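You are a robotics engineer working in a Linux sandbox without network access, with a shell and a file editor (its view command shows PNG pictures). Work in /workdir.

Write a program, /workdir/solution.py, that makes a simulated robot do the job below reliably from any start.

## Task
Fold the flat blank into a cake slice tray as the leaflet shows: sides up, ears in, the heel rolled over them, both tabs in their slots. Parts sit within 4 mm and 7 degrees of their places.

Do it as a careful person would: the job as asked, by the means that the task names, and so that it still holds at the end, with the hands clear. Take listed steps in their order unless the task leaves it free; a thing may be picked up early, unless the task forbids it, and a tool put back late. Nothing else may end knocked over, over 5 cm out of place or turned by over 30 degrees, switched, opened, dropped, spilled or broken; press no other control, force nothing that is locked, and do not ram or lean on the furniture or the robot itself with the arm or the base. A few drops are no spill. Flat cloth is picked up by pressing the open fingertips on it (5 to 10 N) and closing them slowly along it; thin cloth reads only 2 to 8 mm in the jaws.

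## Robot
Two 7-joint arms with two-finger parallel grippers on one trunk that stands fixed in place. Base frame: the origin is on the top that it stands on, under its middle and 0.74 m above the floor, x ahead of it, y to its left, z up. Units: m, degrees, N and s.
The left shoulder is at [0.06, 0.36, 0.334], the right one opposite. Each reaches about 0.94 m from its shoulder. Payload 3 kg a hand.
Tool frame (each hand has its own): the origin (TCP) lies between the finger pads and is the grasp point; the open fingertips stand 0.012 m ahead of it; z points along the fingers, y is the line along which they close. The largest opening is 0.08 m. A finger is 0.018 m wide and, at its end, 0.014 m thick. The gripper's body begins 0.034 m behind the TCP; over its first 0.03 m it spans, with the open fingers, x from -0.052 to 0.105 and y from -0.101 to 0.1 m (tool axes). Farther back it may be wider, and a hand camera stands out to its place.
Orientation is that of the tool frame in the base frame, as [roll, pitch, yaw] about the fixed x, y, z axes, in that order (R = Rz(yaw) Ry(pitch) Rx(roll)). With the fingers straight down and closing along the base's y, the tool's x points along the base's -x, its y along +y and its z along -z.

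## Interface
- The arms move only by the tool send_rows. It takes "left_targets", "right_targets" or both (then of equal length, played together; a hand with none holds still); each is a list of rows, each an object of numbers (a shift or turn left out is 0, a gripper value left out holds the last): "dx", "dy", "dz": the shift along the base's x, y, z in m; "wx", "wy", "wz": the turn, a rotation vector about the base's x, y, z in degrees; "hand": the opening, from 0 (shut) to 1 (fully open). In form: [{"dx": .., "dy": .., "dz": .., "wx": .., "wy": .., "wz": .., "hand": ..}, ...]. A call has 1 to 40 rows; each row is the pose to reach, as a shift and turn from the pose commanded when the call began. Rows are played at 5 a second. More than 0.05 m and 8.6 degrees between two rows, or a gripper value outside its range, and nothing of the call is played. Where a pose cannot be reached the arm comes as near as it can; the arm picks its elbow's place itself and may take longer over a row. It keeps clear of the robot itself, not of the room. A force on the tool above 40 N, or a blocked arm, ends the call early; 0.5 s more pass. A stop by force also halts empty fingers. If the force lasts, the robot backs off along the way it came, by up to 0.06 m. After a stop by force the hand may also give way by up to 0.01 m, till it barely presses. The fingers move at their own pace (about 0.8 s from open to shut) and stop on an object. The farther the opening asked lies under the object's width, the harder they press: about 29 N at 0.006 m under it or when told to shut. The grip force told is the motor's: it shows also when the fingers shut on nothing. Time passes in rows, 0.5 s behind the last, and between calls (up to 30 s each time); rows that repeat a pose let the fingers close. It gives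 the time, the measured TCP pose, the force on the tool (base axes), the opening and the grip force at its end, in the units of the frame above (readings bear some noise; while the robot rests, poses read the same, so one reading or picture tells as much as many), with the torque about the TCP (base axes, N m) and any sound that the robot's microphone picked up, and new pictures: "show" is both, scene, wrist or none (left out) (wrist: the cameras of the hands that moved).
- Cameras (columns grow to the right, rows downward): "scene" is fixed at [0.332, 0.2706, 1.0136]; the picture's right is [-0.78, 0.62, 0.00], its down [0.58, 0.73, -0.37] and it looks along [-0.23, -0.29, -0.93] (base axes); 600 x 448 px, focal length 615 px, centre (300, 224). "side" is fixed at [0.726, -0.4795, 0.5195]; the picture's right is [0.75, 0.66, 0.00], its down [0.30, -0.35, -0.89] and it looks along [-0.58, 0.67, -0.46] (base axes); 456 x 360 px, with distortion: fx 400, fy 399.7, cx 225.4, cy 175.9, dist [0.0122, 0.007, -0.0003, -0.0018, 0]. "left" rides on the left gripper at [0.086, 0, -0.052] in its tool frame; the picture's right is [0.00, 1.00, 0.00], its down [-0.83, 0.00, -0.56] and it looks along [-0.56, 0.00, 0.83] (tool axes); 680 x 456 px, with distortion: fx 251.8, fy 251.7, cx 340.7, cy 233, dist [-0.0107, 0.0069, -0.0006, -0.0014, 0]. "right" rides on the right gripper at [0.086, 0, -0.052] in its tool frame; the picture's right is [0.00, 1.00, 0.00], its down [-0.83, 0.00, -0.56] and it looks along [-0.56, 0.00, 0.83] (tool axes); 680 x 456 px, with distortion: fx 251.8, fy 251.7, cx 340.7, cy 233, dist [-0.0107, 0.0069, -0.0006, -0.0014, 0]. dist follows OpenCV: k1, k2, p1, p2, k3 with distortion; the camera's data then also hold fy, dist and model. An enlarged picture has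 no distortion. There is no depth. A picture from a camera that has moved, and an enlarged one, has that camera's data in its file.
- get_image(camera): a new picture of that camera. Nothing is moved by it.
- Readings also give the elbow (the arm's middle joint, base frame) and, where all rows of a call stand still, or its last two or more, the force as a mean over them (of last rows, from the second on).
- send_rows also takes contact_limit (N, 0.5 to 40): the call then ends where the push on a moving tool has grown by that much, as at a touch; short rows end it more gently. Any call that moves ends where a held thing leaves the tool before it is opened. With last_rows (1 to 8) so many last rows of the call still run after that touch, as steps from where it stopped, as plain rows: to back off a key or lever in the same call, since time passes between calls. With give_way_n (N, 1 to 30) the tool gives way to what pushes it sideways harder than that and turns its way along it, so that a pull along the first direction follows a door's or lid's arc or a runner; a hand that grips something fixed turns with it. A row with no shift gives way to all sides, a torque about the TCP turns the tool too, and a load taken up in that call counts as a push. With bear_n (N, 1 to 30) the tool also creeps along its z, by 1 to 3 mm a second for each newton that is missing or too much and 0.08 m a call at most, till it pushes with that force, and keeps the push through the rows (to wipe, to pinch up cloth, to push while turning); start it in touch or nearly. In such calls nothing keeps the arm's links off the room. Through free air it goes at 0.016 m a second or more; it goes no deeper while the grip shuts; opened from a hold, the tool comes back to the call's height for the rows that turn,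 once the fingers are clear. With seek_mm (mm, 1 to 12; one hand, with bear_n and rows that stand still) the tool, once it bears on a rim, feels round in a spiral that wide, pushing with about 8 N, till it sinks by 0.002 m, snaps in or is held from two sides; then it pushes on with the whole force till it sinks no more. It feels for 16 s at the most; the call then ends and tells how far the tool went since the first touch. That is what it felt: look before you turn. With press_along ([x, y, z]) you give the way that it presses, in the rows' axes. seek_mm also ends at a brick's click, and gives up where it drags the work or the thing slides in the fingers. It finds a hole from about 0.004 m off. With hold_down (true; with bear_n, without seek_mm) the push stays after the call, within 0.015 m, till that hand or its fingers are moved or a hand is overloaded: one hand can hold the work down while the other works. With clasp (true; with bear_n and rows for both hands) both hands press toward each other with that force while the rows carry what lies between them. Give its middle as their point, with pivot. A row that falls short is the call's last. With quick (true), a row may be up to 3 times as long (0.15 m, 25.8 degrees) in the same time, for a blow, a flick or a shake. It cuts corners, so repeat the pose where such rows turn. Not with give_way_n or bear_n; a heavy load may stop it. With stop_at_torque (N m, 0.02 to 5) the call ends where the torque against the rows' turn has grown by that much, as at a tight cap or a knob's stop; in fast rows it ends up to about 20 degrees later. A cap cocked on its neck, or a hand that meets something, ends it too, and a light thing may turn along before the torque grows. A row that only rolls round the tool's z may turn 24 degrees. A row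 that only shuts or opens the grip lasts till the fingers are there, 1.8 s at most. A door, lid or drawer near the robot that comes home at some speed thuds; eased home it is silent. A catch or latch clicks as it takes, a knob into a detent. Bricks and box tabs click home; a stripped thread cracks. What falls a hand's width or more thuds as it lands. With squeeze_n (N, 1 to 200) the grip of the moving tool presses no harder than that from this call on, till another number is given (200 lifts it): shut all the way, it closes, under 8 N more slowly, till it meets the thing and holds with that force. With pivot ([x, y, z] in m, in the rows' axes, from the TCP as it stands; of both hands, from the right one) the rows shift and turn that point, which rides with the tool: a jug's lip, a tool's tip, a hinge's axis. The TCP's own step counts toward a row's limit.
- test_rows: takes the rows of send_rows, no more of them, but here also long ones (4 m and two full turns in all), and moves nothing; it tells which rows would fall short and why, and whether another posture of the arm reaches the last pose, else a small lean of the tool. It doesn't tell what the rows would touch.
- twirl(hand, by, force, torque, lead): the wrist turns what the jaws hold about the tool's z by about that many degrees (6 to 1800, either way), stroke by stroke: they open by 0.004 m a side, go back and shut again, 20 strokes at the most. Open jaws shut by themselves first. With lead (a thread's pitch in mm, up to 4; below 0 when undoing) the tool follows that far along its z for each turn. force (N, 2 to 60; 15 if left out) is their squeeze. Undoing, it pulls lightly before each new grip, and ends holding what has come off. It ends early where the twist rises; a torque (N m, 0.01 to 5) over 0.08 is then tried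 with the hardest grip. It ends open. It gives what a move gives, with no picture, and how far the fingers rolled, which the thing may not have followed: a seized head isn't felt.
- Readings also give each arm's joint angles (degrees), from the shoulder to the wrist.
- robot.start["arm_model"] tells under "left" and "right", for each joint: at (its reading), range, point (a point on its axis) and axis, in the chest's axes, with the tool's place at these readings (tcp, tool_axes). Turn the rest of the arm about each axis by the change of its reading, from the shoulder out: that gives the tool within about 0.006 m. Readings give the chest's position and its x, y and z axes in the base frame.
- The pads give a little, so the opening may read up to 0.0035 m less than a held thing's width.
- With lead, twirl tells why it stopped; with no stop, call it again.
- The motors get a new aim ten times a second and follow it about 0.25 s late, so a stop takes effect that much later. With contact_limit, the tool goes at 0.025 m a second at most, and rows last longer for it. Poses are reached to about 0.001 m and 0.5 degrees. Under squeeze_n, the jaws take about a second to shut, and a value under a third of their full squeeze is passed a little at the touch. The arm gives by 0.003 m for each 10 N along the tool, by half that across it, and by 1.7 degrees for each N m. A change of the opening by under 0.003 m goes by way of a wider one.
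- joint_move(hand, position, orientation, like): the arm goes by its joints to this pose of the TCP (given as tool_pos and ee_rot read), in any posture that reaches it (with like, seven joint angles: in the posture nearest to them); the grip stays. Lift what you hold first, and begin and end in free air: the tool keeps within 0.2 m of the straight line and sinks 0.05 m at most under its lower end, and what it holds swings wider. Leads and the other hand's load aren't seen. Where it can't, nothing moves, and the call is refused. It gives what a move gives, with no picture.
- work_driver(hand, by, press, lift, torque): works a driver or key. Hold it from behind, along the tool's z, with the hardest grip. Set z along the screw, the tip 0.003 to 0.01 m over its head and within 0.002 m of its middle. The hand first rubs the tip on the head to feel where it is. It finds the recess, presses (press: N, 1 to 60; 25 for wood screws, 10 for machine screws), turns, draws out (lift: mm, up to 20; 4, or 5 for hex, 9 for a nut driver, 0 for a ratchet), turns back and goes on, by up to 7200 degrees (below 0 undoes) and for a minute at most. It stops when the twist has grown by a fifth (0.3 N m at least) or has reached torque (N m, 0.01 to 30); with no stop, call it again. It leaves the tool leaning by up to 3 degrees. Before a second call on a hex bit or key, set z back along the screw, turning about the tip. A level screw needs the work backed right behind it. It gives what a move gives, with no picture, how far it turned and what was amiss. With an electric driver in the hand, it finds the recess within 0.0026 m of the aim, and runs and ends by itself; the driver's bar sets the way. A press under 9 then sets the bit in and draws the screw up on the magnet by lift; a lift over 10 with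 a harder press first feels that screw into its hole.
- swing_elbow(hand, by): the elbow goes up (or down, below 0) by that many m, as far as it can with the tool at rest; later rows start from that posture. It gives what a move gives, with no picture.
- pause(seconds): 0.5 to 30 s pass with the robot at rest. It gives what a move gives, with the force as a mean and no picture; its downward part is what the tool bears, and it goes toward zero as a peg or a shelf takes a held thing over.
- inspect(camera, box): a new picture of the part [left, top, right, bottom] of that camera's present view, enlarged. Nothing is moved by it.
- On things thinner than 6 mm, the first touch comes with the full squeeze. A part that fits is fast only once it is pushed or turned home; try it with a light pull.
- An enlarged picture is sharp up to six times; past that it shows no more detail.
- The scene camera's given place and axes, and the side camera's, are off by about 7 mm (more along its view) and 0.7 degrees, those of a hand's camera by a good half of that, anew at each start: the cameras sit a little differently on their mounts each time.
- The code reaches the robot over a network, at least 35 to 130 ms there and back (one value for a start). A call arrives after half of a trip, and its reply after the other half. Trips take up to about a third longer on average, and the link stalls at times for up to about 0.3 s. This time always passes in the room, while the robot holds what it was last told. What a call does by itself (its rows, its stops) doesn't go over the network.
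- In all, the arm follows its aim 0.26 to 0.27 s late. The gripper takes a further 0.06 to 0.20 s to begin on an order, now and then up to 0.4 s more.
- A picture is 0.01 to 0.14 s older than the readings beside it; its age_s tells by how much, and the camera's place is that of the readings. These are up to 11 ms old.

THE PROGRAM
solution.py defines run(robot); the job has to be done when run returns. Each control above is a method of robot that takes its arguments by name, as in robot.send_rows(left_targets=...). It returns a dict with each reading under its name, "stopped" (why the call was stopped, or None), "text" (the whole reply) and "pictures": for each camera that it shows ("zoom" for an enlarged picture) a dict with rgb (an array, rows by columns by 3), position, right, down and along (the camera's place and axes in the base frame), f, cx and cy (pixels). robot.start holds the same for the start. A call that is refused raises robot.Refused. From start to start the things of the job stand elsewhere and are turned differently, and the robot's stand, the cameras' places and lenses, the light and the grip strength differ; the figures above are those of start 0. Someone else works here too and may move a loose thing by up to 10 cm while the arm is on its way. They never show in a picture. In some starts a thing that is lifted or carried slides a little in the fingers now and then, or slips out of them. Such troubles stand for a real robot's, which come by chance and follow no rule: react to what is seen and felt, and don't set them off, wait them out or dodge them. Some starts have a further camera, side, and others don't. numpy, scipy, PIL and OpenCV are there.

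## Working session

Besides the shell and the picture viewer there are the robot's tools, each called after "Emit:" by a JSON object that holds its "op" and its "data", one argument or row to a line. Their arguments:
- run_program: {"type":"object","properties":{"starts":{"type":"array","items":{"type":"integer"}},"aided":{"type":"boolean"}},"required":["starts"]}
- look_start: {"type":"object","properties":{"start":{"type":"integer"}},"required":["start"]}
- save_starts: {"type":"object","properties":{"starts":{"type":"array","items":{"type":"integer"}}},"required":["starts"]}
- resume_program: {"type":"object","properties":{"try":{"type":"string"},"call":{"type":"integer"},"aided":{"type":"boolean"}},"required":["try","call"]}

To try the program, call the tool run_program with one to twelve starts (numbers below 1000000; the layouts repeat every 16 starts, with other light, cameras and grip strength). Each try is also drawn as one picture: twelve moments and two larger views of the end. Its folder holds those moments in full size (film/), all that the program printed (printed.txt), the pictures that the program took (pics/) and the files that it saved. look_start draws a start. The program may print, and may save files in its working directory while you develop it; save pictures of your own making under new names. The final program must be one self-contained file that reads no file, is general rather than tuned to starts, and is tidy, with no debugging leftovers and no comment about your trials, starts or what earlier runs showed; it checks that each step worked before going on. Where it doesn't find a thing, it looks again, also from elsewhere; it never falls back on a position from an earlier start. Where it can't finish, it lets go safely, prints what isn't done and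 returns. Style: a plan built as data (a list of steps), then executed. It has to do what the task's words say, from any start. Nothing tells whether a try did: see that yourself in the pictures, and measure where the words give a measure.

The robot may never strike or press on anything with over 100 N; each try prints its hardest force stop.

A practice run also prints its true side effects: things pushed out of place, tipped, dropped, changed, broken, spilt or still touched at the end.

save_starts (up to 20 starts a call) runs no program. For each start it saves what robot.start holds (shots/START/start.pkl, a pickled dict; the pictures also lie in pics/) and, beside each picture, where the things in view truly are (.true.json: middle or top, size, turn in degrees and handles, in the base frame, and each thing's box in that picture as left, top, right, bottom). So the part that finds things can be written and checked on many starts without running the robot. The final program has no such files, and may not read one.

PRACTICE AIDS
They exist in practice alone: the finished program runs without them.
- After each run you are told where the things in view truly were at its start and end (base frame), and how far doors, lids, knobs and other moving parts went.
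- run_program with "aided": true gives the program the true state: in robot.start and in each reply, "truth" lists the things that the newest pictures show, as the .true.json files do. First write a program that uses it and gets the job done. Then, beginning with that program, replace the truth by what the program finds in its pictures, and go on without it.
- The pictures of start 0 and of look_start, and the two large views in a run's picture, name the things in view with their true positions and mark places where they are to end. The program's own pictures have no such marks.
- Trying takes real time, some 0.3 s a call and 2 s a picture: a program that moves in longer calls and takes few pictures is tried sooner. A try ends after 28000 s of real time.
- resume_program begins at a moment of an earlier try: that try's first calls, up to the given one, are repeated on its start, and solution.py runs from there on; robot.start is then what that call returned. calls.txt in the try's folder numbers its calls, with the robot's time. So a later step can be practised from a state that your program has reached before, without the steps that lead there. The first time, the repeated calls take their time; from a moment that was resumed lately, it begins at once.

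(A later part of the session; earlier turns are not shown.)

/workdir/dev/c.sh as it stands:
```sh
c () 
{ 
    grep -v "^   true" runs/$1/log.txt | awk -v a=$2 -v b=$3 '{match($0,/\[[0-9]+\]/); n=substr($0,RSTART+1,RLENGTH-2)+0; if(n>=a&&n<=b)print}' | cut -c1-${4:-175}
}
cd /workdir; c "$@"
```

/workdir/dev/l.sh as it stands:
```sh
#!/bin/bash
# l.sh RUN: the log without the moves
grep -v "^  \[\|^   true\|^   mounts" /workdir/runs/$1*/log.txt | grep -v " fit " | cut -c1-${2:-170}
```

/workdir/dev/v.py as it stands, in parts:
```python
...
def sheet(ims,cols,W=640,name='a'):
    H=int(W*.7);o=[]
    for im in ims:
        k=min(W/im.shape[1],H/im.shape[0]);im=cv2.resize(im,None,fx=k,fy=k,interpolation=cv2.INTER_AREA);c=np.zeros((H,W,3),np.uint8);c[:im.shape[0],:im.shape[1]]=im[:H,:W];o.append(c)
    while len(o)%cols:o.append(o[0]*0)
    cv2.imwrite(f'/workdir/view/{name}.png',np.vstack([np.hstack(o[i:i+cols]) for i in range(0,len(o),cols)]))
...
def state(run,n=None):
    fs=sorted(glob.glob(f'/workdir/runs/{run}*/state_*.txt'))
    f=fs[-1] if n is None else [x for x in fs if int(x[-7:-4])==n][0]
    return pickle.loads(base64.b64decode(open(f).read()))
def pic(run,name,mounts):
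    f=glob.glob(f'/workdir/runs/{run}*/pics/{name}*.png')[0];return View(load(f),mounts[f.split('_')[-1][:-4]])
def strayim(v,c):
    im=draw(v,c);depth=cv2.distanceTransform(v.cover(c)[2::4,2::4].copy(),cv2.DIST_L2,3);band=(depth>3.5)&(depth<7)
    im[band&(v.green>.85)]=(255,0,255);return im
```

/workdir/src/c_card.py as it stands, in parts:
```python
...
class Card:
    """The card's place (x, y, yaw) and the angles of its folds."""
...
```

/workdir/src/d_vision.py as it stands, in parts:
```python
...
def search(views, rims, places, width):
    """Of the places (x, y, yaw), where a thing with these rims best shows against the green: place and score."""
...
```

```bash
cd /workdir; grep -E "^\[(230|240|250|266|277)\] fit|^   true" runs/059_start3/log.txt | tail -32 | head -14 | cut -c1-260; ls runs/059_start3/pics | tail -50 | grep png | tr '\n' ' '; ls runs/059_start3/film; cat runs/05[1-4]_start7/printed.txt | cut -c1-150 | tail -70
```

```text
[277] fit 0.2843 0.0504 86.1 moved [ 8.993 39.759] -12.0 folds [ 70 50 106 106 0 0 0] agree 0.30 [ 0 236 12 0 48 0 0 0] stray 0.39 doubt 1.1 1.1 0.2 | err -68.9 20.8 -12.9 true [59 59 87 83 42 49 5] tilt 30
[277] fit 0.3145 0.0454 96.7 moved [-0.198 10.566] -1.3 folds [ 68 53 106 106 0 14 6] agree 0.10 [ 0 64 12 0 20 0 0 0] stray 0.46 doubt 4.9 1.2 1.7 | err -76.5 7.8 -2.3 true [59 59 87 83 42 49 5] tilt 30
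[277] fit 0.2850 0.0500 86.3 moved [ 8.549 39.043] -11.8 folds [ 70 51 106 106 27 32 9] agree 0.28 [ 0 224 8 0 40 0 0 8] stray 0.39 doubt 1.4 1.2 0.3 | err -69.3 20.4 -12.7 true [59 59 87 83 42 49 5] tilt 30
[277] fit 0.3142 0.0452 96.7 moved [-0.288 10.798] -1.4 folds [ 68 54 106 106 33 42 10] agree 0.09 [ 0 60 12 0 20 0 0 0] stray 0.41 doubt 5.2 1.2 1.8 | err -76.5 8.0 -2.3 true [59 59 87 83 42 49 5] tilt 30
[277] fit 0.2849 0.0495 86.3 moved [ 8.05 39.277] -11.8 folds [ 70 52 106 106 52 58 40] agree 0.26 [ 0 236 12 0 8 0 0 4] stray 0.43 doubt 1.3 1.1 0.3 | err -69.8 20.6 -12.7 true [59 59 87 83 42 49 5] tilt 30
[277] fit 0.3144 0.0476 96.4 moved [ 1.995 10.296] -1.7 folds [ 68 56 106 106 95 90 90] agree 0.13 [ 0 56 12 0 0 64 0 0] stray 0.27 doubt 4.3 0.8 1.4 | err -74.3 7.0 -2.6 true [59 59 87 83 42 49 5] tilt 30
[277] fit 0.4103 0.0527 153.3 moved [-1.79 10.819] -6.0 folds [ 58 56 106 106 62 76 19] agree 0.13 [ 0 120 4 4 0 0 0 0] stray 0.14 doubt 0.8 1.3 0.4 | err -120.5 -13.4 54.3 true [59 59 87 83 42 49 5] tilt 30
[277] fit 0.4103 0.0527 153.3 moved [-1.79 10.819] -6.0 folds [ 58 56 106 106 0 0 0] agree 0.13 [ 0 120 4 4 0 0 0 0] stray 0.14 doubt 0.8 1.3 0.4 | err -120.5 -13.4 54.3 true [59 59 87 83 42 49 5] tilt 30
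[277] fit 0.4103 0.0527 153.3 moved [-1.79 10.819] -6.0 folds [ 58 56 106 106 0 14 6] agree 0.13 [ 0 120 4 4 0 0 0 0] stray 0.14 doubt 0.8 1.3 0.4 | err -120.5 -13.4 54.3 true [59 59 87 83 42 49 5] tilt 30
[277] fit 0.4103 0.0527 153.3 moved [-1.79 10.819] -6.0 folds [ 58 56 106 106 20 30 8] agree 0.13 [ 0 120 4 4 0 0 0 0] stray 0.13 doubt 0.8 1.3 0.4 | err -120.5 -13.4 54.3 true [59 59 87 83 42 49 5] tilt 30
[277] fit 0.4103 0.0527 153.3 moved [-1.79 10.819] -6.0 folds [ 58 56 106 106 33 42 10] agree 0.13 [ 0 120 4 4 0 0 0 0] stray 0.13 doubt 0.8 1.3 0.4 | err -120.5 -13.4 54.3 true [59 59 87 83 42 49 5] tilt 30
[277] fit 0.4103 0.0527 153.3 moved [-1.79 10.819] -6.0 folds [ 58 56 106 106 50 60 42] agree 0.13 [ 0 120 4 4 0 0 0 0] stray 0.14 doubt 0.8 1.3 0.4 | err -120.5 -13.4 54.3 true [59 59 87 83 42 49 5] tilt 30
[277] fit 0.4103 0.0527 153.3 moved [-1.79 10.819] -6.0 folds [ 58 56 106 106 90 90 90] agree 0.13 [ 0 120 4 4 0 0 0 0] stray 0.15 doubt 0.8 1.3 0.4 | err -120.5 -13.4 54.3 true [59 59 87 83 42 49 5] tilt 30
[277] fit 0.2684 0.1190 18.7 moved [-1.868 1.589] 0.7 folds [ 57 61 106 106 64 68 16] agree 0.14 [ 0 16 24 0 20 56 8 12] stray 0.17 doubt 1.1 1.1 0.7 | err -69.3 -41.0 -80.3 true [59 59 87 83 42 49 5] tilt 30
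252_left.png 262_right.png 263_left.png 273_right.png 274_left.png 284_right.png 285_left.png 301_right.png 302_left.png 310_scene.png 311_side.png 312_left.png 313_right.png 316_scene.png 317_side.png 321_left.png 325_scene.png 326_side.png 329_right.png 331_scene.png 332_side.png 335_left.png 338_scene.png 339_side.png 342_right.png 00_0s.png
01_25s.png
02_75s.png
03_106s.png
04_137s.png
05_178s.png
06_228s.png
07_312s.png
08_399s.png
09_489s.png
10_599s.png
11_659s.png
  [170] send l n2 p 3.8 -0.6 33.0 F 2.2 0.5 0.2 g 17.8/1
   true [ 91.2  90.5 -99.  106.9  89.1 103.1  57.3]
  [172] send l n8 p 1.9 0.6 33.5 F 4.3 -1.4 1.3 g 14.2/15
   true [ 91.1  90.5 -99.  106.9  89.2 101.2  63. ]
  [174] send l n3 p 1.6 0.6 33.5 F 0.7 -0.6 0.5 g 11.1/13
   true [ 91.1  90.5 -99.  106.9  89.   86.8  82.7]
  [176] send l n3 p 1.9 -0.4 34.0 F -3.3 1.5 -1.0 g 9.4/13
   true [ 91.1  90.6 -99.  106.9  89.2  78.4  95.3]
  [178] send l n5 p 2.2 -0.6 33.9 F 0.9 0.3 0.8 g 30.1/0
   true [ 91.1  90.6 -99.  106.9  89.1  78.7  94.6]
  [180] send l n2 p 2.5 -1.8 76.3 F 0.1 -0.2 1.1 g 30.1/0
  [181] send l n2 p 2.9 1.0 71.4 F 0.2 0.1 0.3 g 0.1/21
  [182] send l n1 p 3.2 -0.1 63.6 F -1.0 -0.5 0.0 g 0.1/21
  [183] send l n1 p 2.7 -0.1 62.6 F -1.3 -0.6 4.1 g 0.1/22
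  [184] send l n1 p 2.7 -0.0 62.3 F -0.2 -2.0 9.4 g 0.1/22
  [185] send l n1 p 2.7 0.1 62.2 F 0.9 -3.6 12.8 g 0.1/21
  [186] send l n1 p 2.6 0.2 62.1 F 1.7 -5.5 16.2 g 0.1/22
  [187] send l n1 p 2.6 0.2 61.9 F 0.9 -4.6 18.3 g 0.1/22
  [188] send l n1 p 2.5 0.4 61.8 F 1.4 -6.7 21.5 g 0.1/21
  [189] send l n1 p 2.4 0.5 61.7 F 2.6 -4.6 24.1 g 0.1/22
Traceback (most recent call last):
  File "solution.py", line 1480, in run
    job, at = _resume(robot, _CODE); job.rig.now.update({k: v for k, v in robot.start.items() if k != 'pictures'}); _S['ang'] = 1; _S['n'] = 169; expe
                                                                                                                                                  ~~~~
  File "solution.py", line 1476, in experiment
    job.set_tabs(); job.finish()
    ~~~~~~~~~~~~^^
  File "solution.py", line 1325, in set_tabs
    raise Trouble('the tabs do not click')
<run_path>.Trouble: the tabs do not click
  [170] send l n2 p 3.8 -0.8 33.8 F 2.2 0.5 0.4 g 17.8/1
   true [ 91.2  90.5 -99.  106.9  89.3 103.6  56.7]
  [172] send l n6 p 0.9 1.0 33.1 F 3.7 0.3 0.8 g 15.1/13
   true [ 91.2  90.5 -99.  106.9  89.2 101.4  62.7]
  [174] send l n5 p 0.7 0.2 33.4 F -2.5 -0.5 0.2 g 8.9/13
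   true [ 91.2  90.5 -99.  106.9  89.2  77.6  96.5]
  [176] send l n5 p 0.9 0.0 34.0 F -4.0 1.1 1.3 g 9.9/15
   true [ 91.1  90.5 -99.  107.2  90.1  75.8  98.4]
  [178] send l n5 p 1.3 -0.3 33.7 F -5.4 -0.8 0.8 g 6.7/15
   true [ 91.1  90.6 -99.  107.   89.6  72.9 107.5]
  [180] send l n5 p 0.7 -0.1 33.5 F -8.1 -0.1 2.3 g 6.7/15
   true [ 91.1  90.6 -99.  107.2  90.1  79.3 101.1]
  [182] send l n5 p 2.1 0.3 33.6 F -8.8 -0.9 -0.8 g 7.1/15
   true [ 91.   90.6 -99.  107.   89.9  75.  105.4]
  [184] send l n5 p 1.0 0.1 33.4 F -9.2 0.1 2.4 g 6.8/14
   true [ 91.   90.6 -99.  107.3  90.1  81.8  98.5]
  [186] send l n5 p 2.9 -0.0 32.3 F 0.1 0.2 0.0 g 29.6/0
   true [ 91.   90.6 -99.  106.9  89.3  83.7  95.6]
  [188] send l n2 p 3.3 0.0 75.6 F 0.1 -0.5 -0.7 g 29.6/0
  [189] send l n1 p 2.6 0.3 71.8 F 0.1 -0.5 -0.9 g 0.1/22
  [190] send l n1 p 3.1 -0.1 63.6 F 0.2 -0.4 0.1 g 0.1/22
  [191] send l n1 p 2.3 -0.0 62.4 F -1.3 -0.3 0.6 g 0.1/22
  [192] send l n1 p 2.2 0.0 62.1 F 1.2 0.7 4.6 g 0.1/22 TEXT ['heard: click, click']
  [193] send l n1 p 2.2 0.0 62.1 F 1.5 -0.1 8.3 g 0.1/22
  [194] send l n4 p 3.4 -0.9 136.1 F 0.1 0.0 -0.4 g 0.1/22
  [195] send l n4 p -81.0 0.1 139.4 F 0.5 -0.5 -0.5 g 0.1/22
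   true [ 91.   90.6 -99.  106.9  89.3  88.5  90.8]
   true [ 91.   90.6 -99.  106.9  89.3  88.5  90.8]
[197] fit 0.4030 0.1491 -137.9 moved [-5.003 -0.988] -0.2 folds [ 89 90 106 106 89 90 90] agree 0.42 [ 0 32 180 44 20 140 0 0] stray 0.00 doubt 0.3 0.
  [198] send r n1 p 172.3 1.0 21.3 F -0.2 -0.7 0.3 g 12.1/10
  [199] send r n5 p 172.3 0.8 21.8 F -1.0 0.5 -0.2 g 79.8/0
  [200] send r n3 p 173.6 0.9 88.4 F -0.8 -0.5 0.5 g 79.8/0
   true [ 91.   90.6 -99.  106.9  89.3  88.5  90.8]
   true [ 91.   90.6 107.  106.9  89.3  88.5  90.8]
[202] fit 0.4036 0.1492 -136.8 moved [-0.498 0.258] 1.0 folds [ 90 89 108 108 92 90 90] agree 0.72 [ 0 328 128 32 4 128 100 0] stray 0.00 doubt 0.3 0.
  [203] send r n3 p 174.2 -2.6 140.8 F 0.0 -0.1 0.8 g 79.8/0
```

View /workdir/runs/059_start3/film.png

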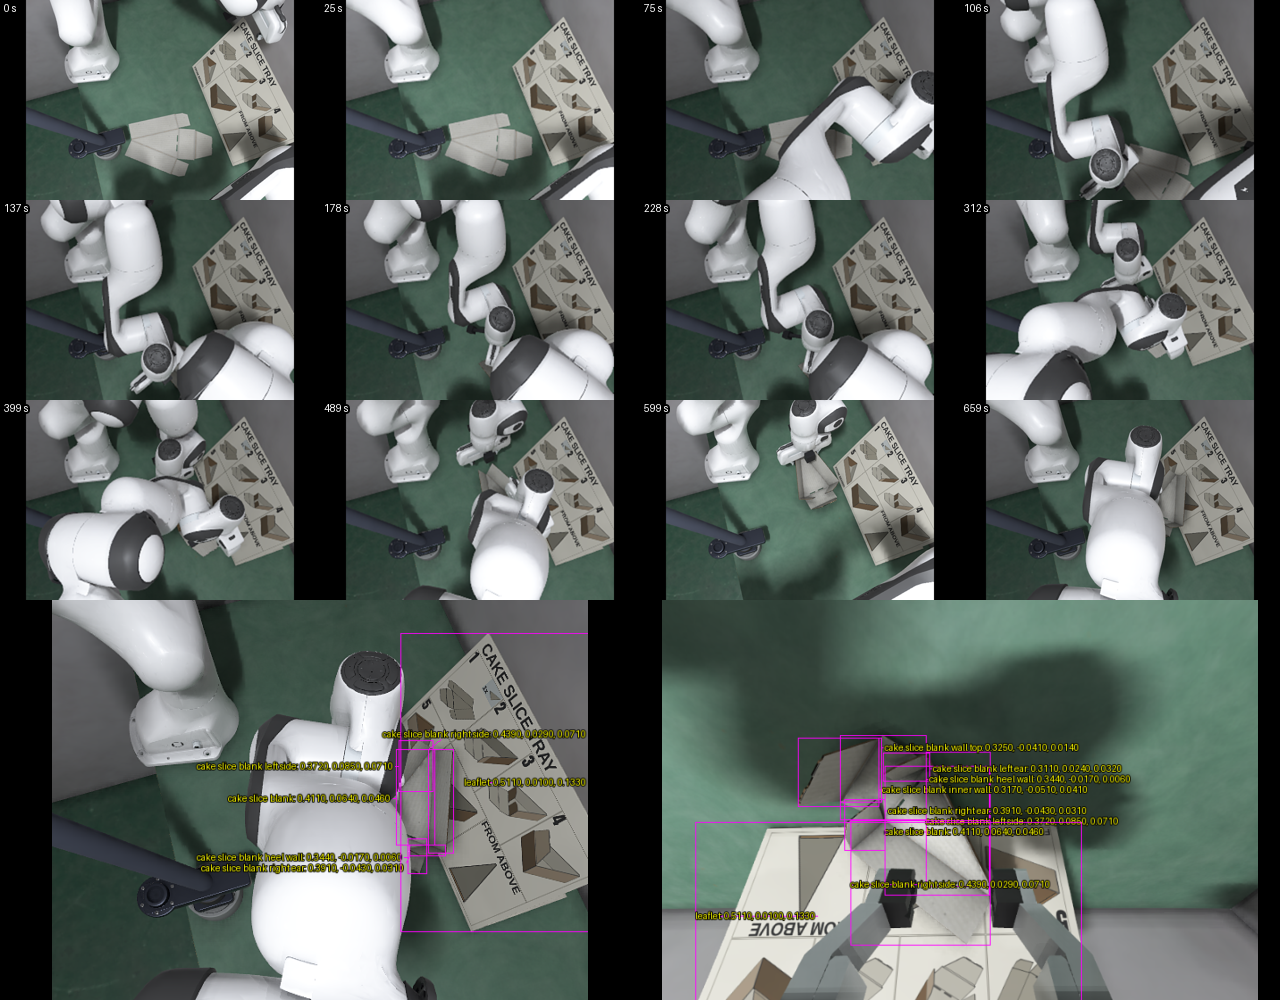

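```bash
cd /workdir; python3 - <<'E'
import cv2,numpy as np
exec(open('dev/v.py').read())
d='runs/059_start3/pics/'
sheet([cv2.imread(d+n+'.png') for n in '301_right 302_left 310_scene 311_side 312_left 313_right'.split()],3,620)
E
grep -E "^\[(230|240|250|266)\] fit" runs/059_start3/log.txt | sed 's/agree.*|//' | awk '!s[$1]++'; cat runs/05[0]_start7/printed.txt | cut -c1-150 | sed -n 55,100p
```

```text
[230] fit 0.3269 0.0424 98.7 moved [-5.543 -0.97 ] -0.9 folds [65 65 91 94 0 0 0]  err -0.4 -1.6 -0.3 true [65 65 88 84 0 0 0]
[240] fit 0.3268 0.0417 99.2 moved [-0.633 0.226] 0.5 folds [64 65 91 94 2 -3 4]  err -0.9 0.3 0.2 true [65 65 88 84 1 1 1]
[250] fit 0.3267 0.0423 99.2 moved [ 0.583 -0.005] 0.0 folds [64 65 91 94 1 11 6]  err -1.3 0.5 0.2 true [65 65 88 84 0 15 4]
[266] fit 0.3249 0.0470 98.1 moved [4.961 1.042] -1.1 folds [ 89 90 106 106 62 76 19]  err -1.4 -0.4 0.1 true [ 90 92 106 106 61 85 13]
  [147] send l n3 p -143.6 14.3 5.8 F 0.2 0.6 0.7 g 0.1
  [148] send l n1 p -142.0 11.3 1.4 F -0.4 -0.3 0.6 g 0.1
  [149] send l n1 p -142.1 11.2 0.3 F -0.8 -0.5 0.2 g 0.1
  [150] send l n6 bear p -140.0 11.3 0.9 F -4.0 0.3 -0.4 g 0.1
  [151] send l n22 bear p -134.2 11.7 29.9 F -3.7 -0.5 0.7 g 0.1
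  [152] send l n22 bear p -111.8 11.3 53.1 F -2.9 -0.5 1.9 g 0.1
  [153] send l n4 p -122.0 11.5 56.1 F -0.6 0.1 -0.5 g 0.1
  [154] send l n4 p -146.1 12.0 50.3 F -0.6 -0.2 0.3 g 0.1
[156] fit 0.4031 0.1455 -139.0 moved [-1.183 -1.12 ] -0.3 folds [61 64 90 90 0 11 7] agree 0.29 stray 0.01 doubt 0.4 0.4 0.2 | err 0.7 -0.8 -1.0 true 
  [157] send l n4 p -144.2 12.9 7.8 F -0.3 -0.7 0.1 g 0.1
  [158] send l n40 p -49.3 -1.3 76.4 F -1.3 1.0 0.7 g 14.0
  [159] send l n22 p -9.2 0.7 65.3 F -1.2 0.5 0.8 g 59.7
  [160] send r n1 p 173.4 2.3 14.7 F 1.2 0.3 -0.4 g 43.9
  [161] send r n5 p 173.0 2.0 15.9 F -0.6 0.2 0.6 g 13.3
  [162] send r n1 p 172.1 2.1 15.6 F 4.2 -1.0 8.7 g 13.2
  [163] send r n1 p 171.8 2.2 15.6 F 2.5 -1.7 7.6 g 13.4
  [164] send r n1 p 171.5 2.2 15.4 F 5.0 0.8 13.7 g 13.4
[166] fit 0.4000 0.1450 -137.7 moved [ 2.624 -1.637] 1.3 folds [ 91 90 106 106 71 76 19] agree 0.29 stray 0.02 doubt 0.4 0.7 0.2 | err 1.1 0.2 0.3 tru
== [166] roll the heel over the ears and set the tabs t 214
  [167] send l n2 p -9.8 -0.8 66.4 F 0.1 -1.5 0.7 g 59.7
  [168] send l n22 p 5.9 0.8 32.2 F 0.5 -0.5 0.9 g 19.3 STOP stopped in row 22 (left hand): the held thing left the tool; the commanded pose is now th
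  [169] send l n2 p 5.9 0.5 31.2 F 0.1 0.4 1.4 g 19.4
  [170] send l n4 p 4.7 0.2 30.3 F 1.8 -0.2 0.9 g 15.4
   true [ 91.1  90.5 107.2 107.   89.9 104.8  57.5]
  [172] send l n4 p 3.2 0.1 30.8 F 2.0 0.6 1.2 g 14.0
   true [ 91.1  90.5 107.  106.9  89.2  98.3  66.7]
  [174] send l n4 p 2.9 0.1 31.2 F 3.0 -0.1 3.5 g 13.5
   true [ 91.1  90.5 107.  107.   89.4  94.4  71.6]
  [176] send l n4 p 2.5 0.1 31.3 F 4.2 0.3 3.4 g 13.6
   true [ 91.1  90.5 107.  107.   89.5  94.2  71.9]
  [178] send l n5 p 3.4 0.3 31.5 F 0.7 -0.4 1.5 g 30.6
   true [ 91.1  90.5 106.9 106.9  88.4  85.7  66.6]
== [179] let go and see that the tray holds t 250
  [180] send l n5 p 1.8 -0.6 139.7 F 0.5 -0.3 0.2 g 30.6
  [181] send l n4 p -79.2 1.4 140.5 F -0.4 0.2 0.0 g 30.6
   true [ 91.2  90.5 105.7 105.2  50.7  60.2  41.7]
   true [ 91.2  90.5 105.7 105.2  50.7  60.2  41.7]
[183] fit 0.4009 0.1462 -137.7 moved [-1.492 -0.298] -0.0 folds [ 90 90 106 106 90 90 90] agree 0.26 stray 0.01 doubt 0.5 1.0 0.2 | err 0.3 0.6 0.3 tr
  [184] send r n1 p 169.6 -0.1 20.6 F 0.8 0.9 -0.1 g 12.9
  [185] send r n5 p 169.6 -0.2 20.4 F -0.3 -0.0 -0.1 g 79.6
  [186] send r n3 p 171.2 0.8 89.9 F 0.2 0.1 -0.3 g 79.6
   true [60.4 57.7 88.4 88.3 50.4 60.1 41.6]
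   true [60.4 57.7 88.4 88.3 50.4 60.1 41.6]
[188] fit 0.4010 0.1479 -136.5 moved [-1.239 -1.177] 1.2 folds [ 62 80 106 106 90 90 90] agree 0.24 stray 0.07 doubt 1.0 0.8 0.5 | err 1.2 0.6 0.5 tru
[188] find_card [  0.428   0.163 224.   ] score 0.21
let go and see that the tray holds: the card is not where it was
```

View /workdir/view/a.png

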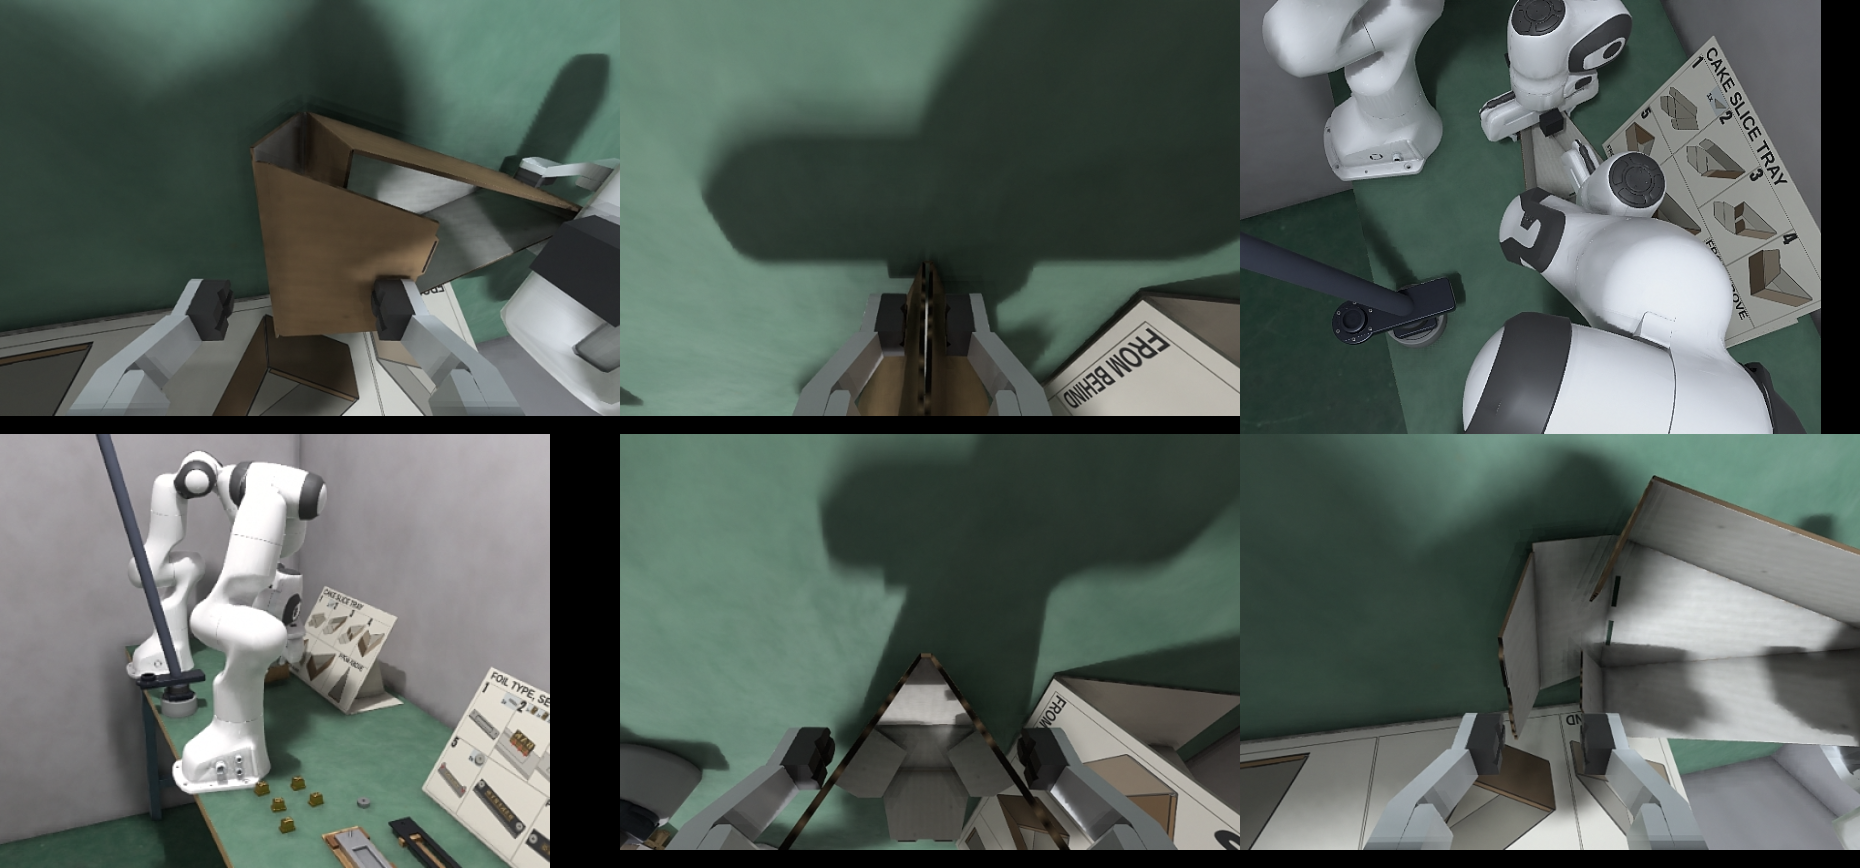

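```bash
cd /workdir; dev/c.sh 059_start5 160 178 230| awk '!/ fit /||!s[$1]++'; dev/c.sh 059_start5 206 246 | awk '!/ fit /||!s[$1]++'; cat > dev/pn.py <<'E'
import glob,sys,os
def picnames(run,*ns):
    d=glob.glob(f'/workdir/runs/{run}*')[0]
    calls=[int(l.split()[0]) for l in open(d+'/calls.txt') if 'get_image' in l]
    fs=[f for f in sorted(glob.glob(d+'/pics/*.png')) if '/000_' not in f]
    m=dict(zip(calls[-len(fs):],fs));return [os.path.basename(m[n])[:-4] for n in ns]
def logfit(run,n,k=0):
    d=glob.glob(f'/workdir/runs/{run}*')[0]
    l=[l for l in open(d+'/log.txt') if l.startswith(f'[{n}] fit')][k]
    w=l.split();return Card([float(x) for x in w[2:5]],[float(x) for x in re.search(r'folds \[(.*?)\]',l)[1].split()])
def show(run,*ns,k=0):
    st=state(run);c=logfit(run,ns[-1],k);return [strayim(pic(run,p,st['mounts']),c) for p in picnames(run,*ns)]
E
echo "exec(open('/workdir/dev/pn.py').read())" >> dev/v.py
python3 - <<'E'
exec(open('/workdir/dev/v.py').read())
sheet(show('059_start0',104,105)+show('059_start5',172,173),2,800)
E
```

```text
[160] fit 0.2600 0.1188 98.2 moved [9.948 2.675] 3.3 folds [57 57 0 0 0 0 0] agree 0.05 [ 0 0 0 4 4 20 4 20] stray 0.31 doubt 1.6 1.2 1.6 | err -8.0 -40.1 -17.8 true [58 57 0 0 0 0 0]
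[160] find_card [  0.248   0.114 116.   ] score 0.28
[160] leg right way 6/9 steps 14/14 to [0.281 0.077] 50 q [95, 21, -27, 145, 15, 9, 28]
  [161] join r n0 p -44.9 -5.9 74.8 F -0.3 0.4 -0.2 g 80.0/0 q [95, 18, -26, 145, 21, 11, 44] dq 0
  [162] join r n0 p -59.1 -9.3 60.3 F 0.5 -0.0 -0.3 g 80.0/0 q [93, 20, -26, 145, 12, 9, 31] dq 4
[163] fit 0.2455 0.1160 117.3 moved [-0.348 0.813] 0.4 folds [57 57 0 0 0 0 0] agree 0.47 [ 0 0 4 24 172 116 8 148] stray 0.00 doubt 0.2 0.3 0.2 | err -0.0 2.9 1.3 true [58 57 0 0 0 0 0]
  [164] send r n4 p -58.2 -9.3 6.3 F 0.3 -0.9 -0.6 g 80.0/0
  [165] send r n1 p -57.7 -9.3 4.1 F -0.1 -0.0 -0.3 g 80.0/0
  [166] send r n1 p -57.6 -9.2 3.7 F -0.6 -1.3 4.4 g 80.0/0
  [167] send r n1 p -57.6 -9.2 3.6 F 1.9 -0.5 7.0 g 80.0/0
  [168] send r n1 p -57.6 -9.2 3.6 F -0.2 1.9 10.0 g 80.0/0
  [169] send r n40 p -87.3 32.9 3.3 F -2.9 -2.5 11.2 g 80.0/0
  [170] send r n2 p -81.9 35.9 3.4 F -3.1 -1.4 12.6 g 80.0/0
  [171] send r n1 p -58.9 -8.4 4.3 F -0.0 -1.1 -0.3 g 80.0/0
  [172] send r n4 p -59.9 -8.0 88.8 F 0.0 0.1 0.7 g 80.0/0
[173] fit 0.2771 0.0831 51.4 moved [2.21 7.297] 1.5 folds [57 57 0 0 0 0 0] agree 0.06 [ 0 0 0 0 0 40 4 12] stray 0.32 doubt 0.7 1.0 1.0 | err -17.3 -52.5 -24.6 true [57 56 0 0 0 0 0]
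[173] find_card [ 0.37  -0.132 96.   ] score 0.26
[175] leaflet [ 0.317 -0.105] -12 score 0.65
[177] fit 0.2774 0.0841 53.6 moved [3.138 7.759] 3.7 folds [57 57 0 0 0 0 0] agree 0.05 [ 0 0 0 0 0 36 0 16] stray 0.31 doubt 1.4 1.9 1.3 | err -15.0 -49.4 -22.4 true [57 56 0 0 0 0 0]
[177] find_card [ 0.265  0.096 75.333] score 0.21
== [177] turn the left ear in t 724
[177] setup ears of 1: ease 11 merit 8 [0.265 0.095] 77 tip left 90 way 0 [[62, 13, -55, 151, -153, -24, 60], [133, 22, -62, 146, 43, 30, 48]] t 724
[177] setup ears of 30133: ease 11 merit 7 [0.265 0.095] 77 tip left 90 way 0 [[62, 13, -55, 151, -153, -24, 60], [133, 22, -62, 146, 43, 30, 48]] t 748
[177] setup ears of 1: ease 11 merit 8 [0.265 0.095] 77 tip left 90 way 0 [[62, 13, -55, 151, -153, -24, 60], [133, 22, -62, 146, 43, 30, 48]] t 748
  [178] join l n0 p 305.0 -121.2 319.3 F -0.9 -0.1 -0.1 g 79.6/0 q [14, -20, 0, 141, -31, 74, 11] dq 1
[207] fit 0.2573 0.0954 75.6 moved [-0.141 5.689] -2.2 folds [93 90 90 90 0 0 0] agree 0.36 [ 0 32 40 0 24 112 8 144] stray 0.00 doubt 0.3 0.4 0.2 | err 0.9 1.2 0.6 true [92 9
== [207] raise the heel wall t 844
[207] setup heel of 1: ease 11 merit 11 [0.257 0.095] 76 tip left 90 way 0 [[39, 21, -29, 155, -125, -12, 33], [120, -4, -56, 153, -7, 30, 84]] t 844
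[207] setup heel of 30133: ease 11 merit 10 [0.257 0.095] 76 tip left 90 way 0 [[63, 12, -55, 152, -154, -23, 60], [120, -4, -56, 153, -7, 30, 84]] t 864
[207] setup heel of 1: ease 11 merit 11 [0.257 0.095] 76 tip left 90 way 0 [[39, 21, -29, 155, -125, -12, 33], [120, -4, -56, 153, -7, 30, 84]] t 864
  [208] send l n1 p 168.1 -1.6 14.9 F 0.1 0.2 -0.5 g 14.0/9
  [209] send l n5 p 168.0 -1.6 14.7 F 0.0 0.3 0.1 g 80.0/0
  [210] send l n1 p 168.0 -1.8 21.2 F -0.0 0.2 0.5 g 80.0/0
  [211] send l n2 p 202.8 -0.9 21.1 F -0.5 0.4 -0.2 g 80.0/0
  [212] send l n3 p 204.3 -1.1 89.5 F 0.2 -1.0 -0.1 g 80.0/0
  [213] join r n0 p -101.7 -39.7 116.4 F 0.6 -0.2 0.7 g 80.0/0 q [94, 5, -39, 147, 27, 43, 35] dq 0
  [214] join r n0 p -153.6 -107.6 197.7 F -0.3 0.1 -0.1 g 80.0/0 q [56, -9, -16, 147, 16, 57, 20] dq 2
  [215] join r n0 p -261.8 -180.6 279.2 F -0.1 -0.4 -0.6 g 80.0/0 q [22, -23, 3, 147, 5, 72, 5] dq 0
  [216] join r n0 p -335.4 -237.6 378.2 F -0.8 -0.1 0.5 g 80.0/0 q [9, -32, 2, 140, 2, 79, 2] dq 0
  [217] join r n0 p -405.5 -251.2 457.8 F -0.9 -0.6 -0.7 g 80.0/0 q [0, -40, 0, 135, 0, 85, 0] dq 0
[219] leaflet [ 0.317 -0.094] -13 score 0.72
[221] fit 0.2578 0.0897 76.0 moved [-5.388 -1.883] 0.3 folds [60 55 89 86 0 0 0] agree 0.96 [ 0 180 288 96 128 116 4 152] stray 0.00 doubt 0.6 0.7 0.2 | err -1.4 -0.4 -0.0 tru
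== [221] raise the heel wall t 935
[221] setup heel of 1: ease 11 merit 10 [0.258 0.09 ] 76 tip left -90 way 1 [[64, 12, -55, 152, -154, -23, 62], [31, -4, 34, 154, 4, 29, -105]] t 935
[221] setup heel of 30133: ease 11 merit 10 [0.258 0.09 ] 76 tip left -90 way 1 [[64, 12, -55, 152, -154, -23, 62], [31, -4, 34, 154, 4, 29, -105]] t 956
[221] setup heel of 1: ease 11 merit 10 [0.258 0.09 ] 76 tip left -90 way 1 [[64, 12, -55, 152, -154, -23, 62], [31, -4, 34, 154, 4, 29, -105]] t 956
  [222] join l n0 p 200.2 -0.6 90.1 F 0.0 0.0 -0.2 g 80.0/0 q [66, 12, -57, 152, -153, -23, 60] dq 2
  [223] join r n0 p -127.9 -184.6 286.9 F -0.0 0.2 0.5 g 80.0/0 q [20, -19, 21, 144, 0, 49, -58] dq 1
  [224] join r n0 p -80.5 0.6 139.4 F 0.0 -0.6 -0.6 g 80.0/0 q [34, -4, 32, 154, 4, 29, -104] dq 3
[226] fit 0.2563 0.0915 76.2 moved [1.394 1.949] 0.3 folds [60 56 88 87 0 0 0] agree 1.36 [ 0 444 220 156 116 172 8 244] stray 0.01 doubt 0.2 0.3 0.1 | err 0.0 2.0 0.2 true [5
  [227] send l n4 p 198.6 -0.9 20.4 F 0.1 -0.4 -0.3 g 80.0/0
  [228] send l n5 p 166.6 1.1 18.4 F -0.3 -0.3 -0.1 g 80.0/0
  [229] send l n5 p 166.5 1.0 18.8 F -0.0 -0.7 0.7 g 15.5/9
  [230] send l n5 p 166.5 1.0 18.7 F 0.6 0.5 0.2 g 43.8/1
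  [231] send l n1 p 166.6 0.9 15.8 F -0.4 -0.2 -0.6 g 43.7/1
  [232] send l n1 p 166.2 0.8 13.1 F 0.3 -0.4 0.9 g 43.8/0
  [233] send l n1 p 166.3 1.0 9.9 F 0.5 0.5 0.1 g 43.8/1
  [234] send l n1 p 166.2 1.1 9.0 F 0.2 -0.3 8.9 g 43.8/0
  [235] send l n1 p 166.3 1.2 8.8 F -3.0 -1.6 14.3 g 43.8/1
[237] fit 0.2542 0.0856 77.2 moved [-6.258 0.538] 1.0 folds [65 65 87 88 0 0 0] agree 0.80 [ 0 200 128 60 52 168 12 184] stray 0.00 doubt 0.2 0.3 0.1 | err 0.6 1.5 0.2 true [6
  [238] send r n4 p -143.4 11.9 76.6 F -0.4 0.4 -0.4 g 0.0/28
  [239] send r n4 p -144.9 12.2 1.4 F 0.9 1.0 0.6 g 0.0/28
  [240] send r n6 bear p -144.9 11.8 0.2 F -0.7 0.0 2.0 g 0.0/27
  [241] send r n6 bear p -144.4 12.5 0.8 F -1.5 -0.1 0.0 g 13.3/0 STOP stopped in row 3 (right hand): the force on the tool passed its limit at 40 N (the readings are from aft
  [242] send r n4 p -142.5 12.3 88.5 F -0.6 0.7 -0.2 g 0.0/0
  [243] send l n5 p 173.0 -2.1 9.2 F -0.1 -0.2 -0.2 g 79.9/0
  [244] send l n1 p 172.4 -1.9 19.3 F -0.2 0.4 -0.7 g 79.9/0
  [245] send l n2 p 208.4 -3.4 19.5 F 0.9 1.0 0.3 g 79.9/0
  [246] send l n3 p 207.3 -3.0 89.3 F -0.5 -0.1 0.3 g 79.9/0Traceback (most recent call last):
  File "<stdin>", line 2, in <module>
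  File "<string>", line 12, in show
  File "<string>", line 6, in picnames
KeyError: 172
```

View /workdir/view/a.png

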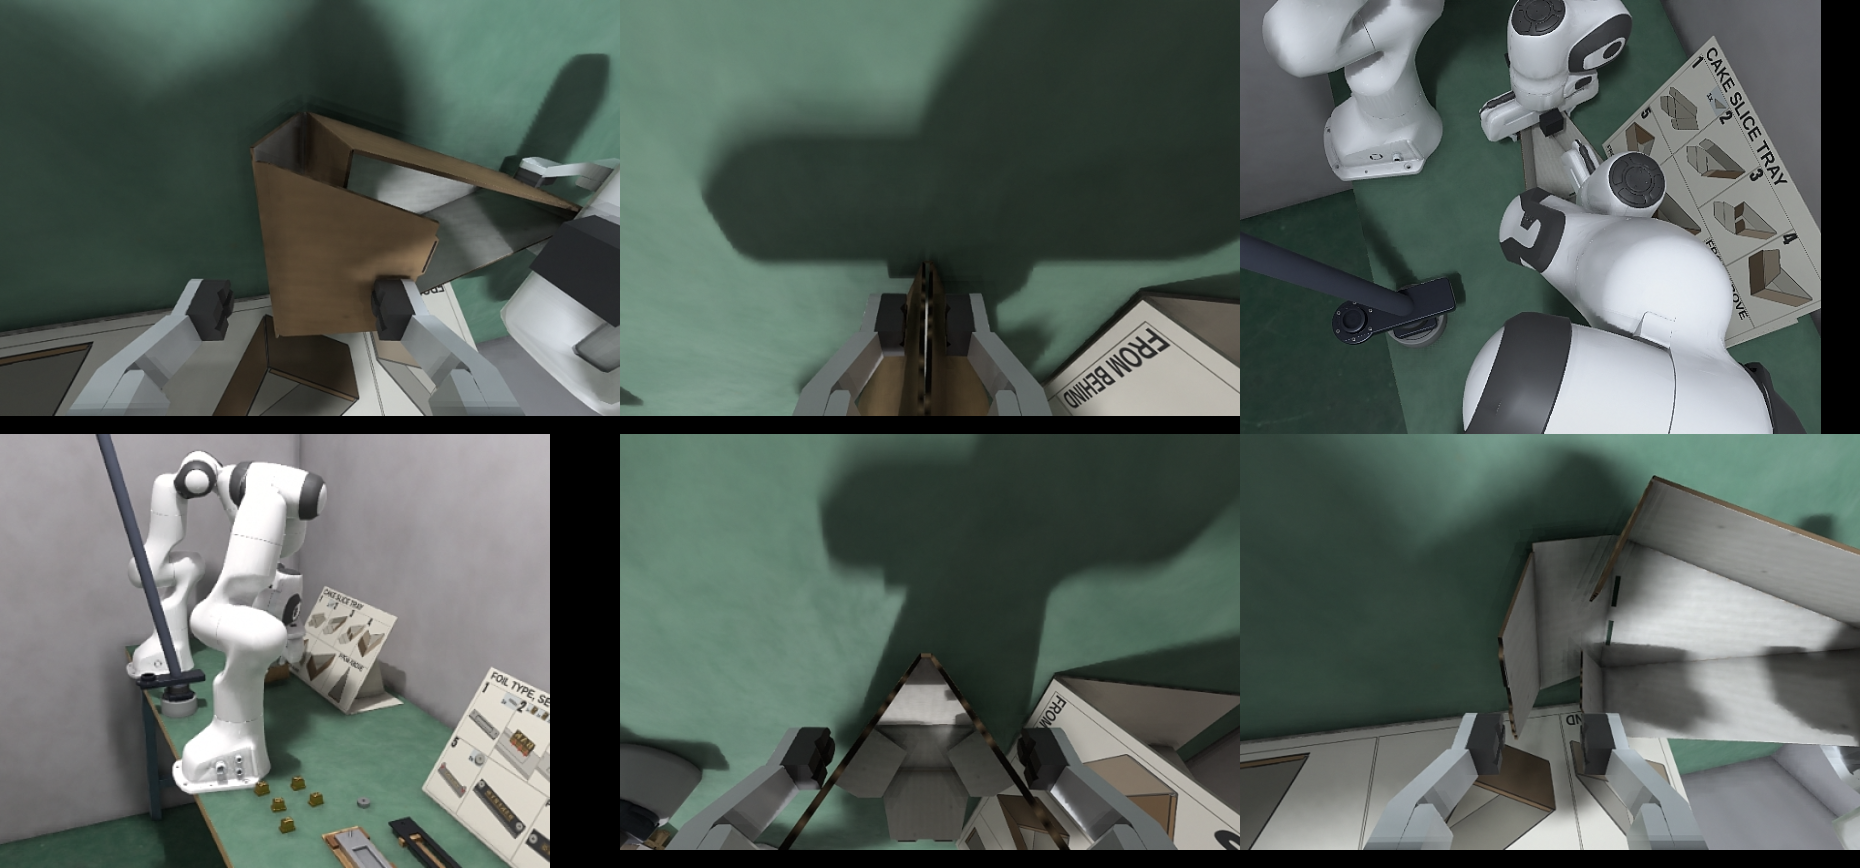

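```bash
cd /workdir; dev/l.sh 059_start5 | sed -n '/left ear/,$p' | head -12; dev/c.sh 059_start5 140 160 230| awk '!/ fit /||!s[$1]++'; python3 - <<'E'
exec(open('/workdir/dev/v.py').read())
sheet(show('059_start0',104,105)+show('059_start5',160)+show('059_start5',173),2,800)
E
```

```text
== [128] turn the left ear in t 564
[128] setup ears of 1: None t 564
[128] setup ears of 30133: ease 17 merit 10 [0.281 0.077] 50 tip left 90 way 0 [[-8, 1, 27, 161, -1, 18, -109], [94, 9, -27, 150, 11, 22, 97]] t 595
[128] leg right way 2/9 steps 16/16 to [0.287 0.207] 155 q [55, 43, 14, 99, -24, 31, 36]
[147] leg right way 1/9 steps 16/16 to [0.263 0.11 ] 95 q [75, 35, -13, 109, 26, 41, 56]
[160] find_card [  0.248   0.114 116.   ] score 0.28
[160] leg right way 6/9 steps 14/14 to [0.281 0.077] 50 q [95, 21, -27, 145, 15, 9, 28]
[173] find_card [ 0.37  -0.132 96.   ] score 0.26
turn the left ear in: the card is not where it was
[175] leaflet [ 0.317 -0.105] -12 score 0.65
[177] find_card [ 0.265  0.096 75.333] score 0.21
== [177] turn the left ear in t 724
  [140] send r n1 p -60.9 0.3 3.6 F 2.2 0.4 5.9 g 80.3/0
  [141] send r n1 p -60.9 0.3 3.5 F 2.6 1.2 5.7 g 80.3/0
  [142] send r n1 p -60.9 0.3 3.5 F 2.4 -0.9 7.8 g 80.3/0
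  [143] send r n40 p -7.3 81.3 3.7 F -1.7 -0.0 8.6 g 79.4/0
  [144] send r n5 p 5.5 86.4 3.5 F -2.4 -0.8 8.4 g 79.6/0
  [145] send r n1 p -61.4 1.7 3.6 F 1.3 -1.5 4.4 g 79.7/0
  [146] send r n4 p -59.5 2.8 87.7 F 0.4 -0.9 0.4 g 79.8/0
[147] fit 0.2848 0.2018 167.4 moved [-0.07 6.949] 12.7 folds [58 58 0 0 0 0 0] agree 0.53 [ 0 0 0 84 136 112 8 188] stray 0.00 doubt 0.3 0.2 0.2 | err 0.3 1.3 0.4 true [58 59 0 0 0 0 0]
[147] leg right way 1/9 steps 16/16 to [0.263 0.11 ] 95 q [75, 35, -13, 109, 26, 41, 56]
  [148] join r n0 p -45.6 1.3 69.4 F -0.3 0.4 -0.1 g 79.8/0 q [73, 34, -10, 110, 15, 40, 69] dq 1
  [149] join r n0 p -42.2 0.1 59.7 F -0.4 -0.1 0.1 g 79.8/0 q [73, 35, -11, 109, 25, 41, 57] dq 2
[150] fit 0.2856 0.2020 167.7 moved [-0.724 -0.371] 0.3 folds [57 57 0 0 0 0 0] agree 0.59 [ 0 8 4 148 128 116 8 176] stray 0.00 doubt 0.3 0.2 0.1 | err -0.2 0.4 0.7 true [58 59 0 0 0 0 0]
  [151] send r n4 p -42.4 -0.4 6.7 F 0.6 0.2 -0.2 g 79.8/0
  [152] send r n1 p -41.8 -0.5 4.0 F -0.4 0.1 0.0 g 79.8/0
  [153] send r n1 p -41.9 -0.8 3.8 F 1.0 1.1 3.8 g 79.7/0
  [154] send r n1 p -41.9 -0.8 3.7 F -1.7 1.4 6.4 g 79.7/0
  [155] send r n1 p -41.9 -0.8 3.7 F 0.7 0.1 7.7 g 79.7/0
  [156] send r n40 p -8.3 90.2 3.4 F 0.6 -0.6 6.3 g 79.7/0
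  [157] send r n17 p -11.3 135.3 3.6 F -1.0 -0.6 8.3 g 79.8/0
  [158] send r n1 p -41.7 0.8 3.7 F -0.7 -0.5 2.5 g 80.0/0
  [159] send r n4 p -42.6 0.3 80.6 F 0.8 0.5 -0.2 g 80.0/0
[160] fit 0.2600 0.1188 98.2 moved [9.948 2.675] 3.3 folds [57 57 0 0 0 0 0] agree 0.05 [ 0 0 0 4 4 20 4 20] stray 0.31 doubt 1.6 1.2 1.6 | err -8.0 -40.1 -17.8 true [58 57 0 0 0 0 0]
[160] find_card [  0.248   0.114 116.   ] score 0.28
[160] leg right way 6/9 steps 14/14 to [0.281 0.077] 50 q [95, 21, -27, 145, 15, 9, 28]
```

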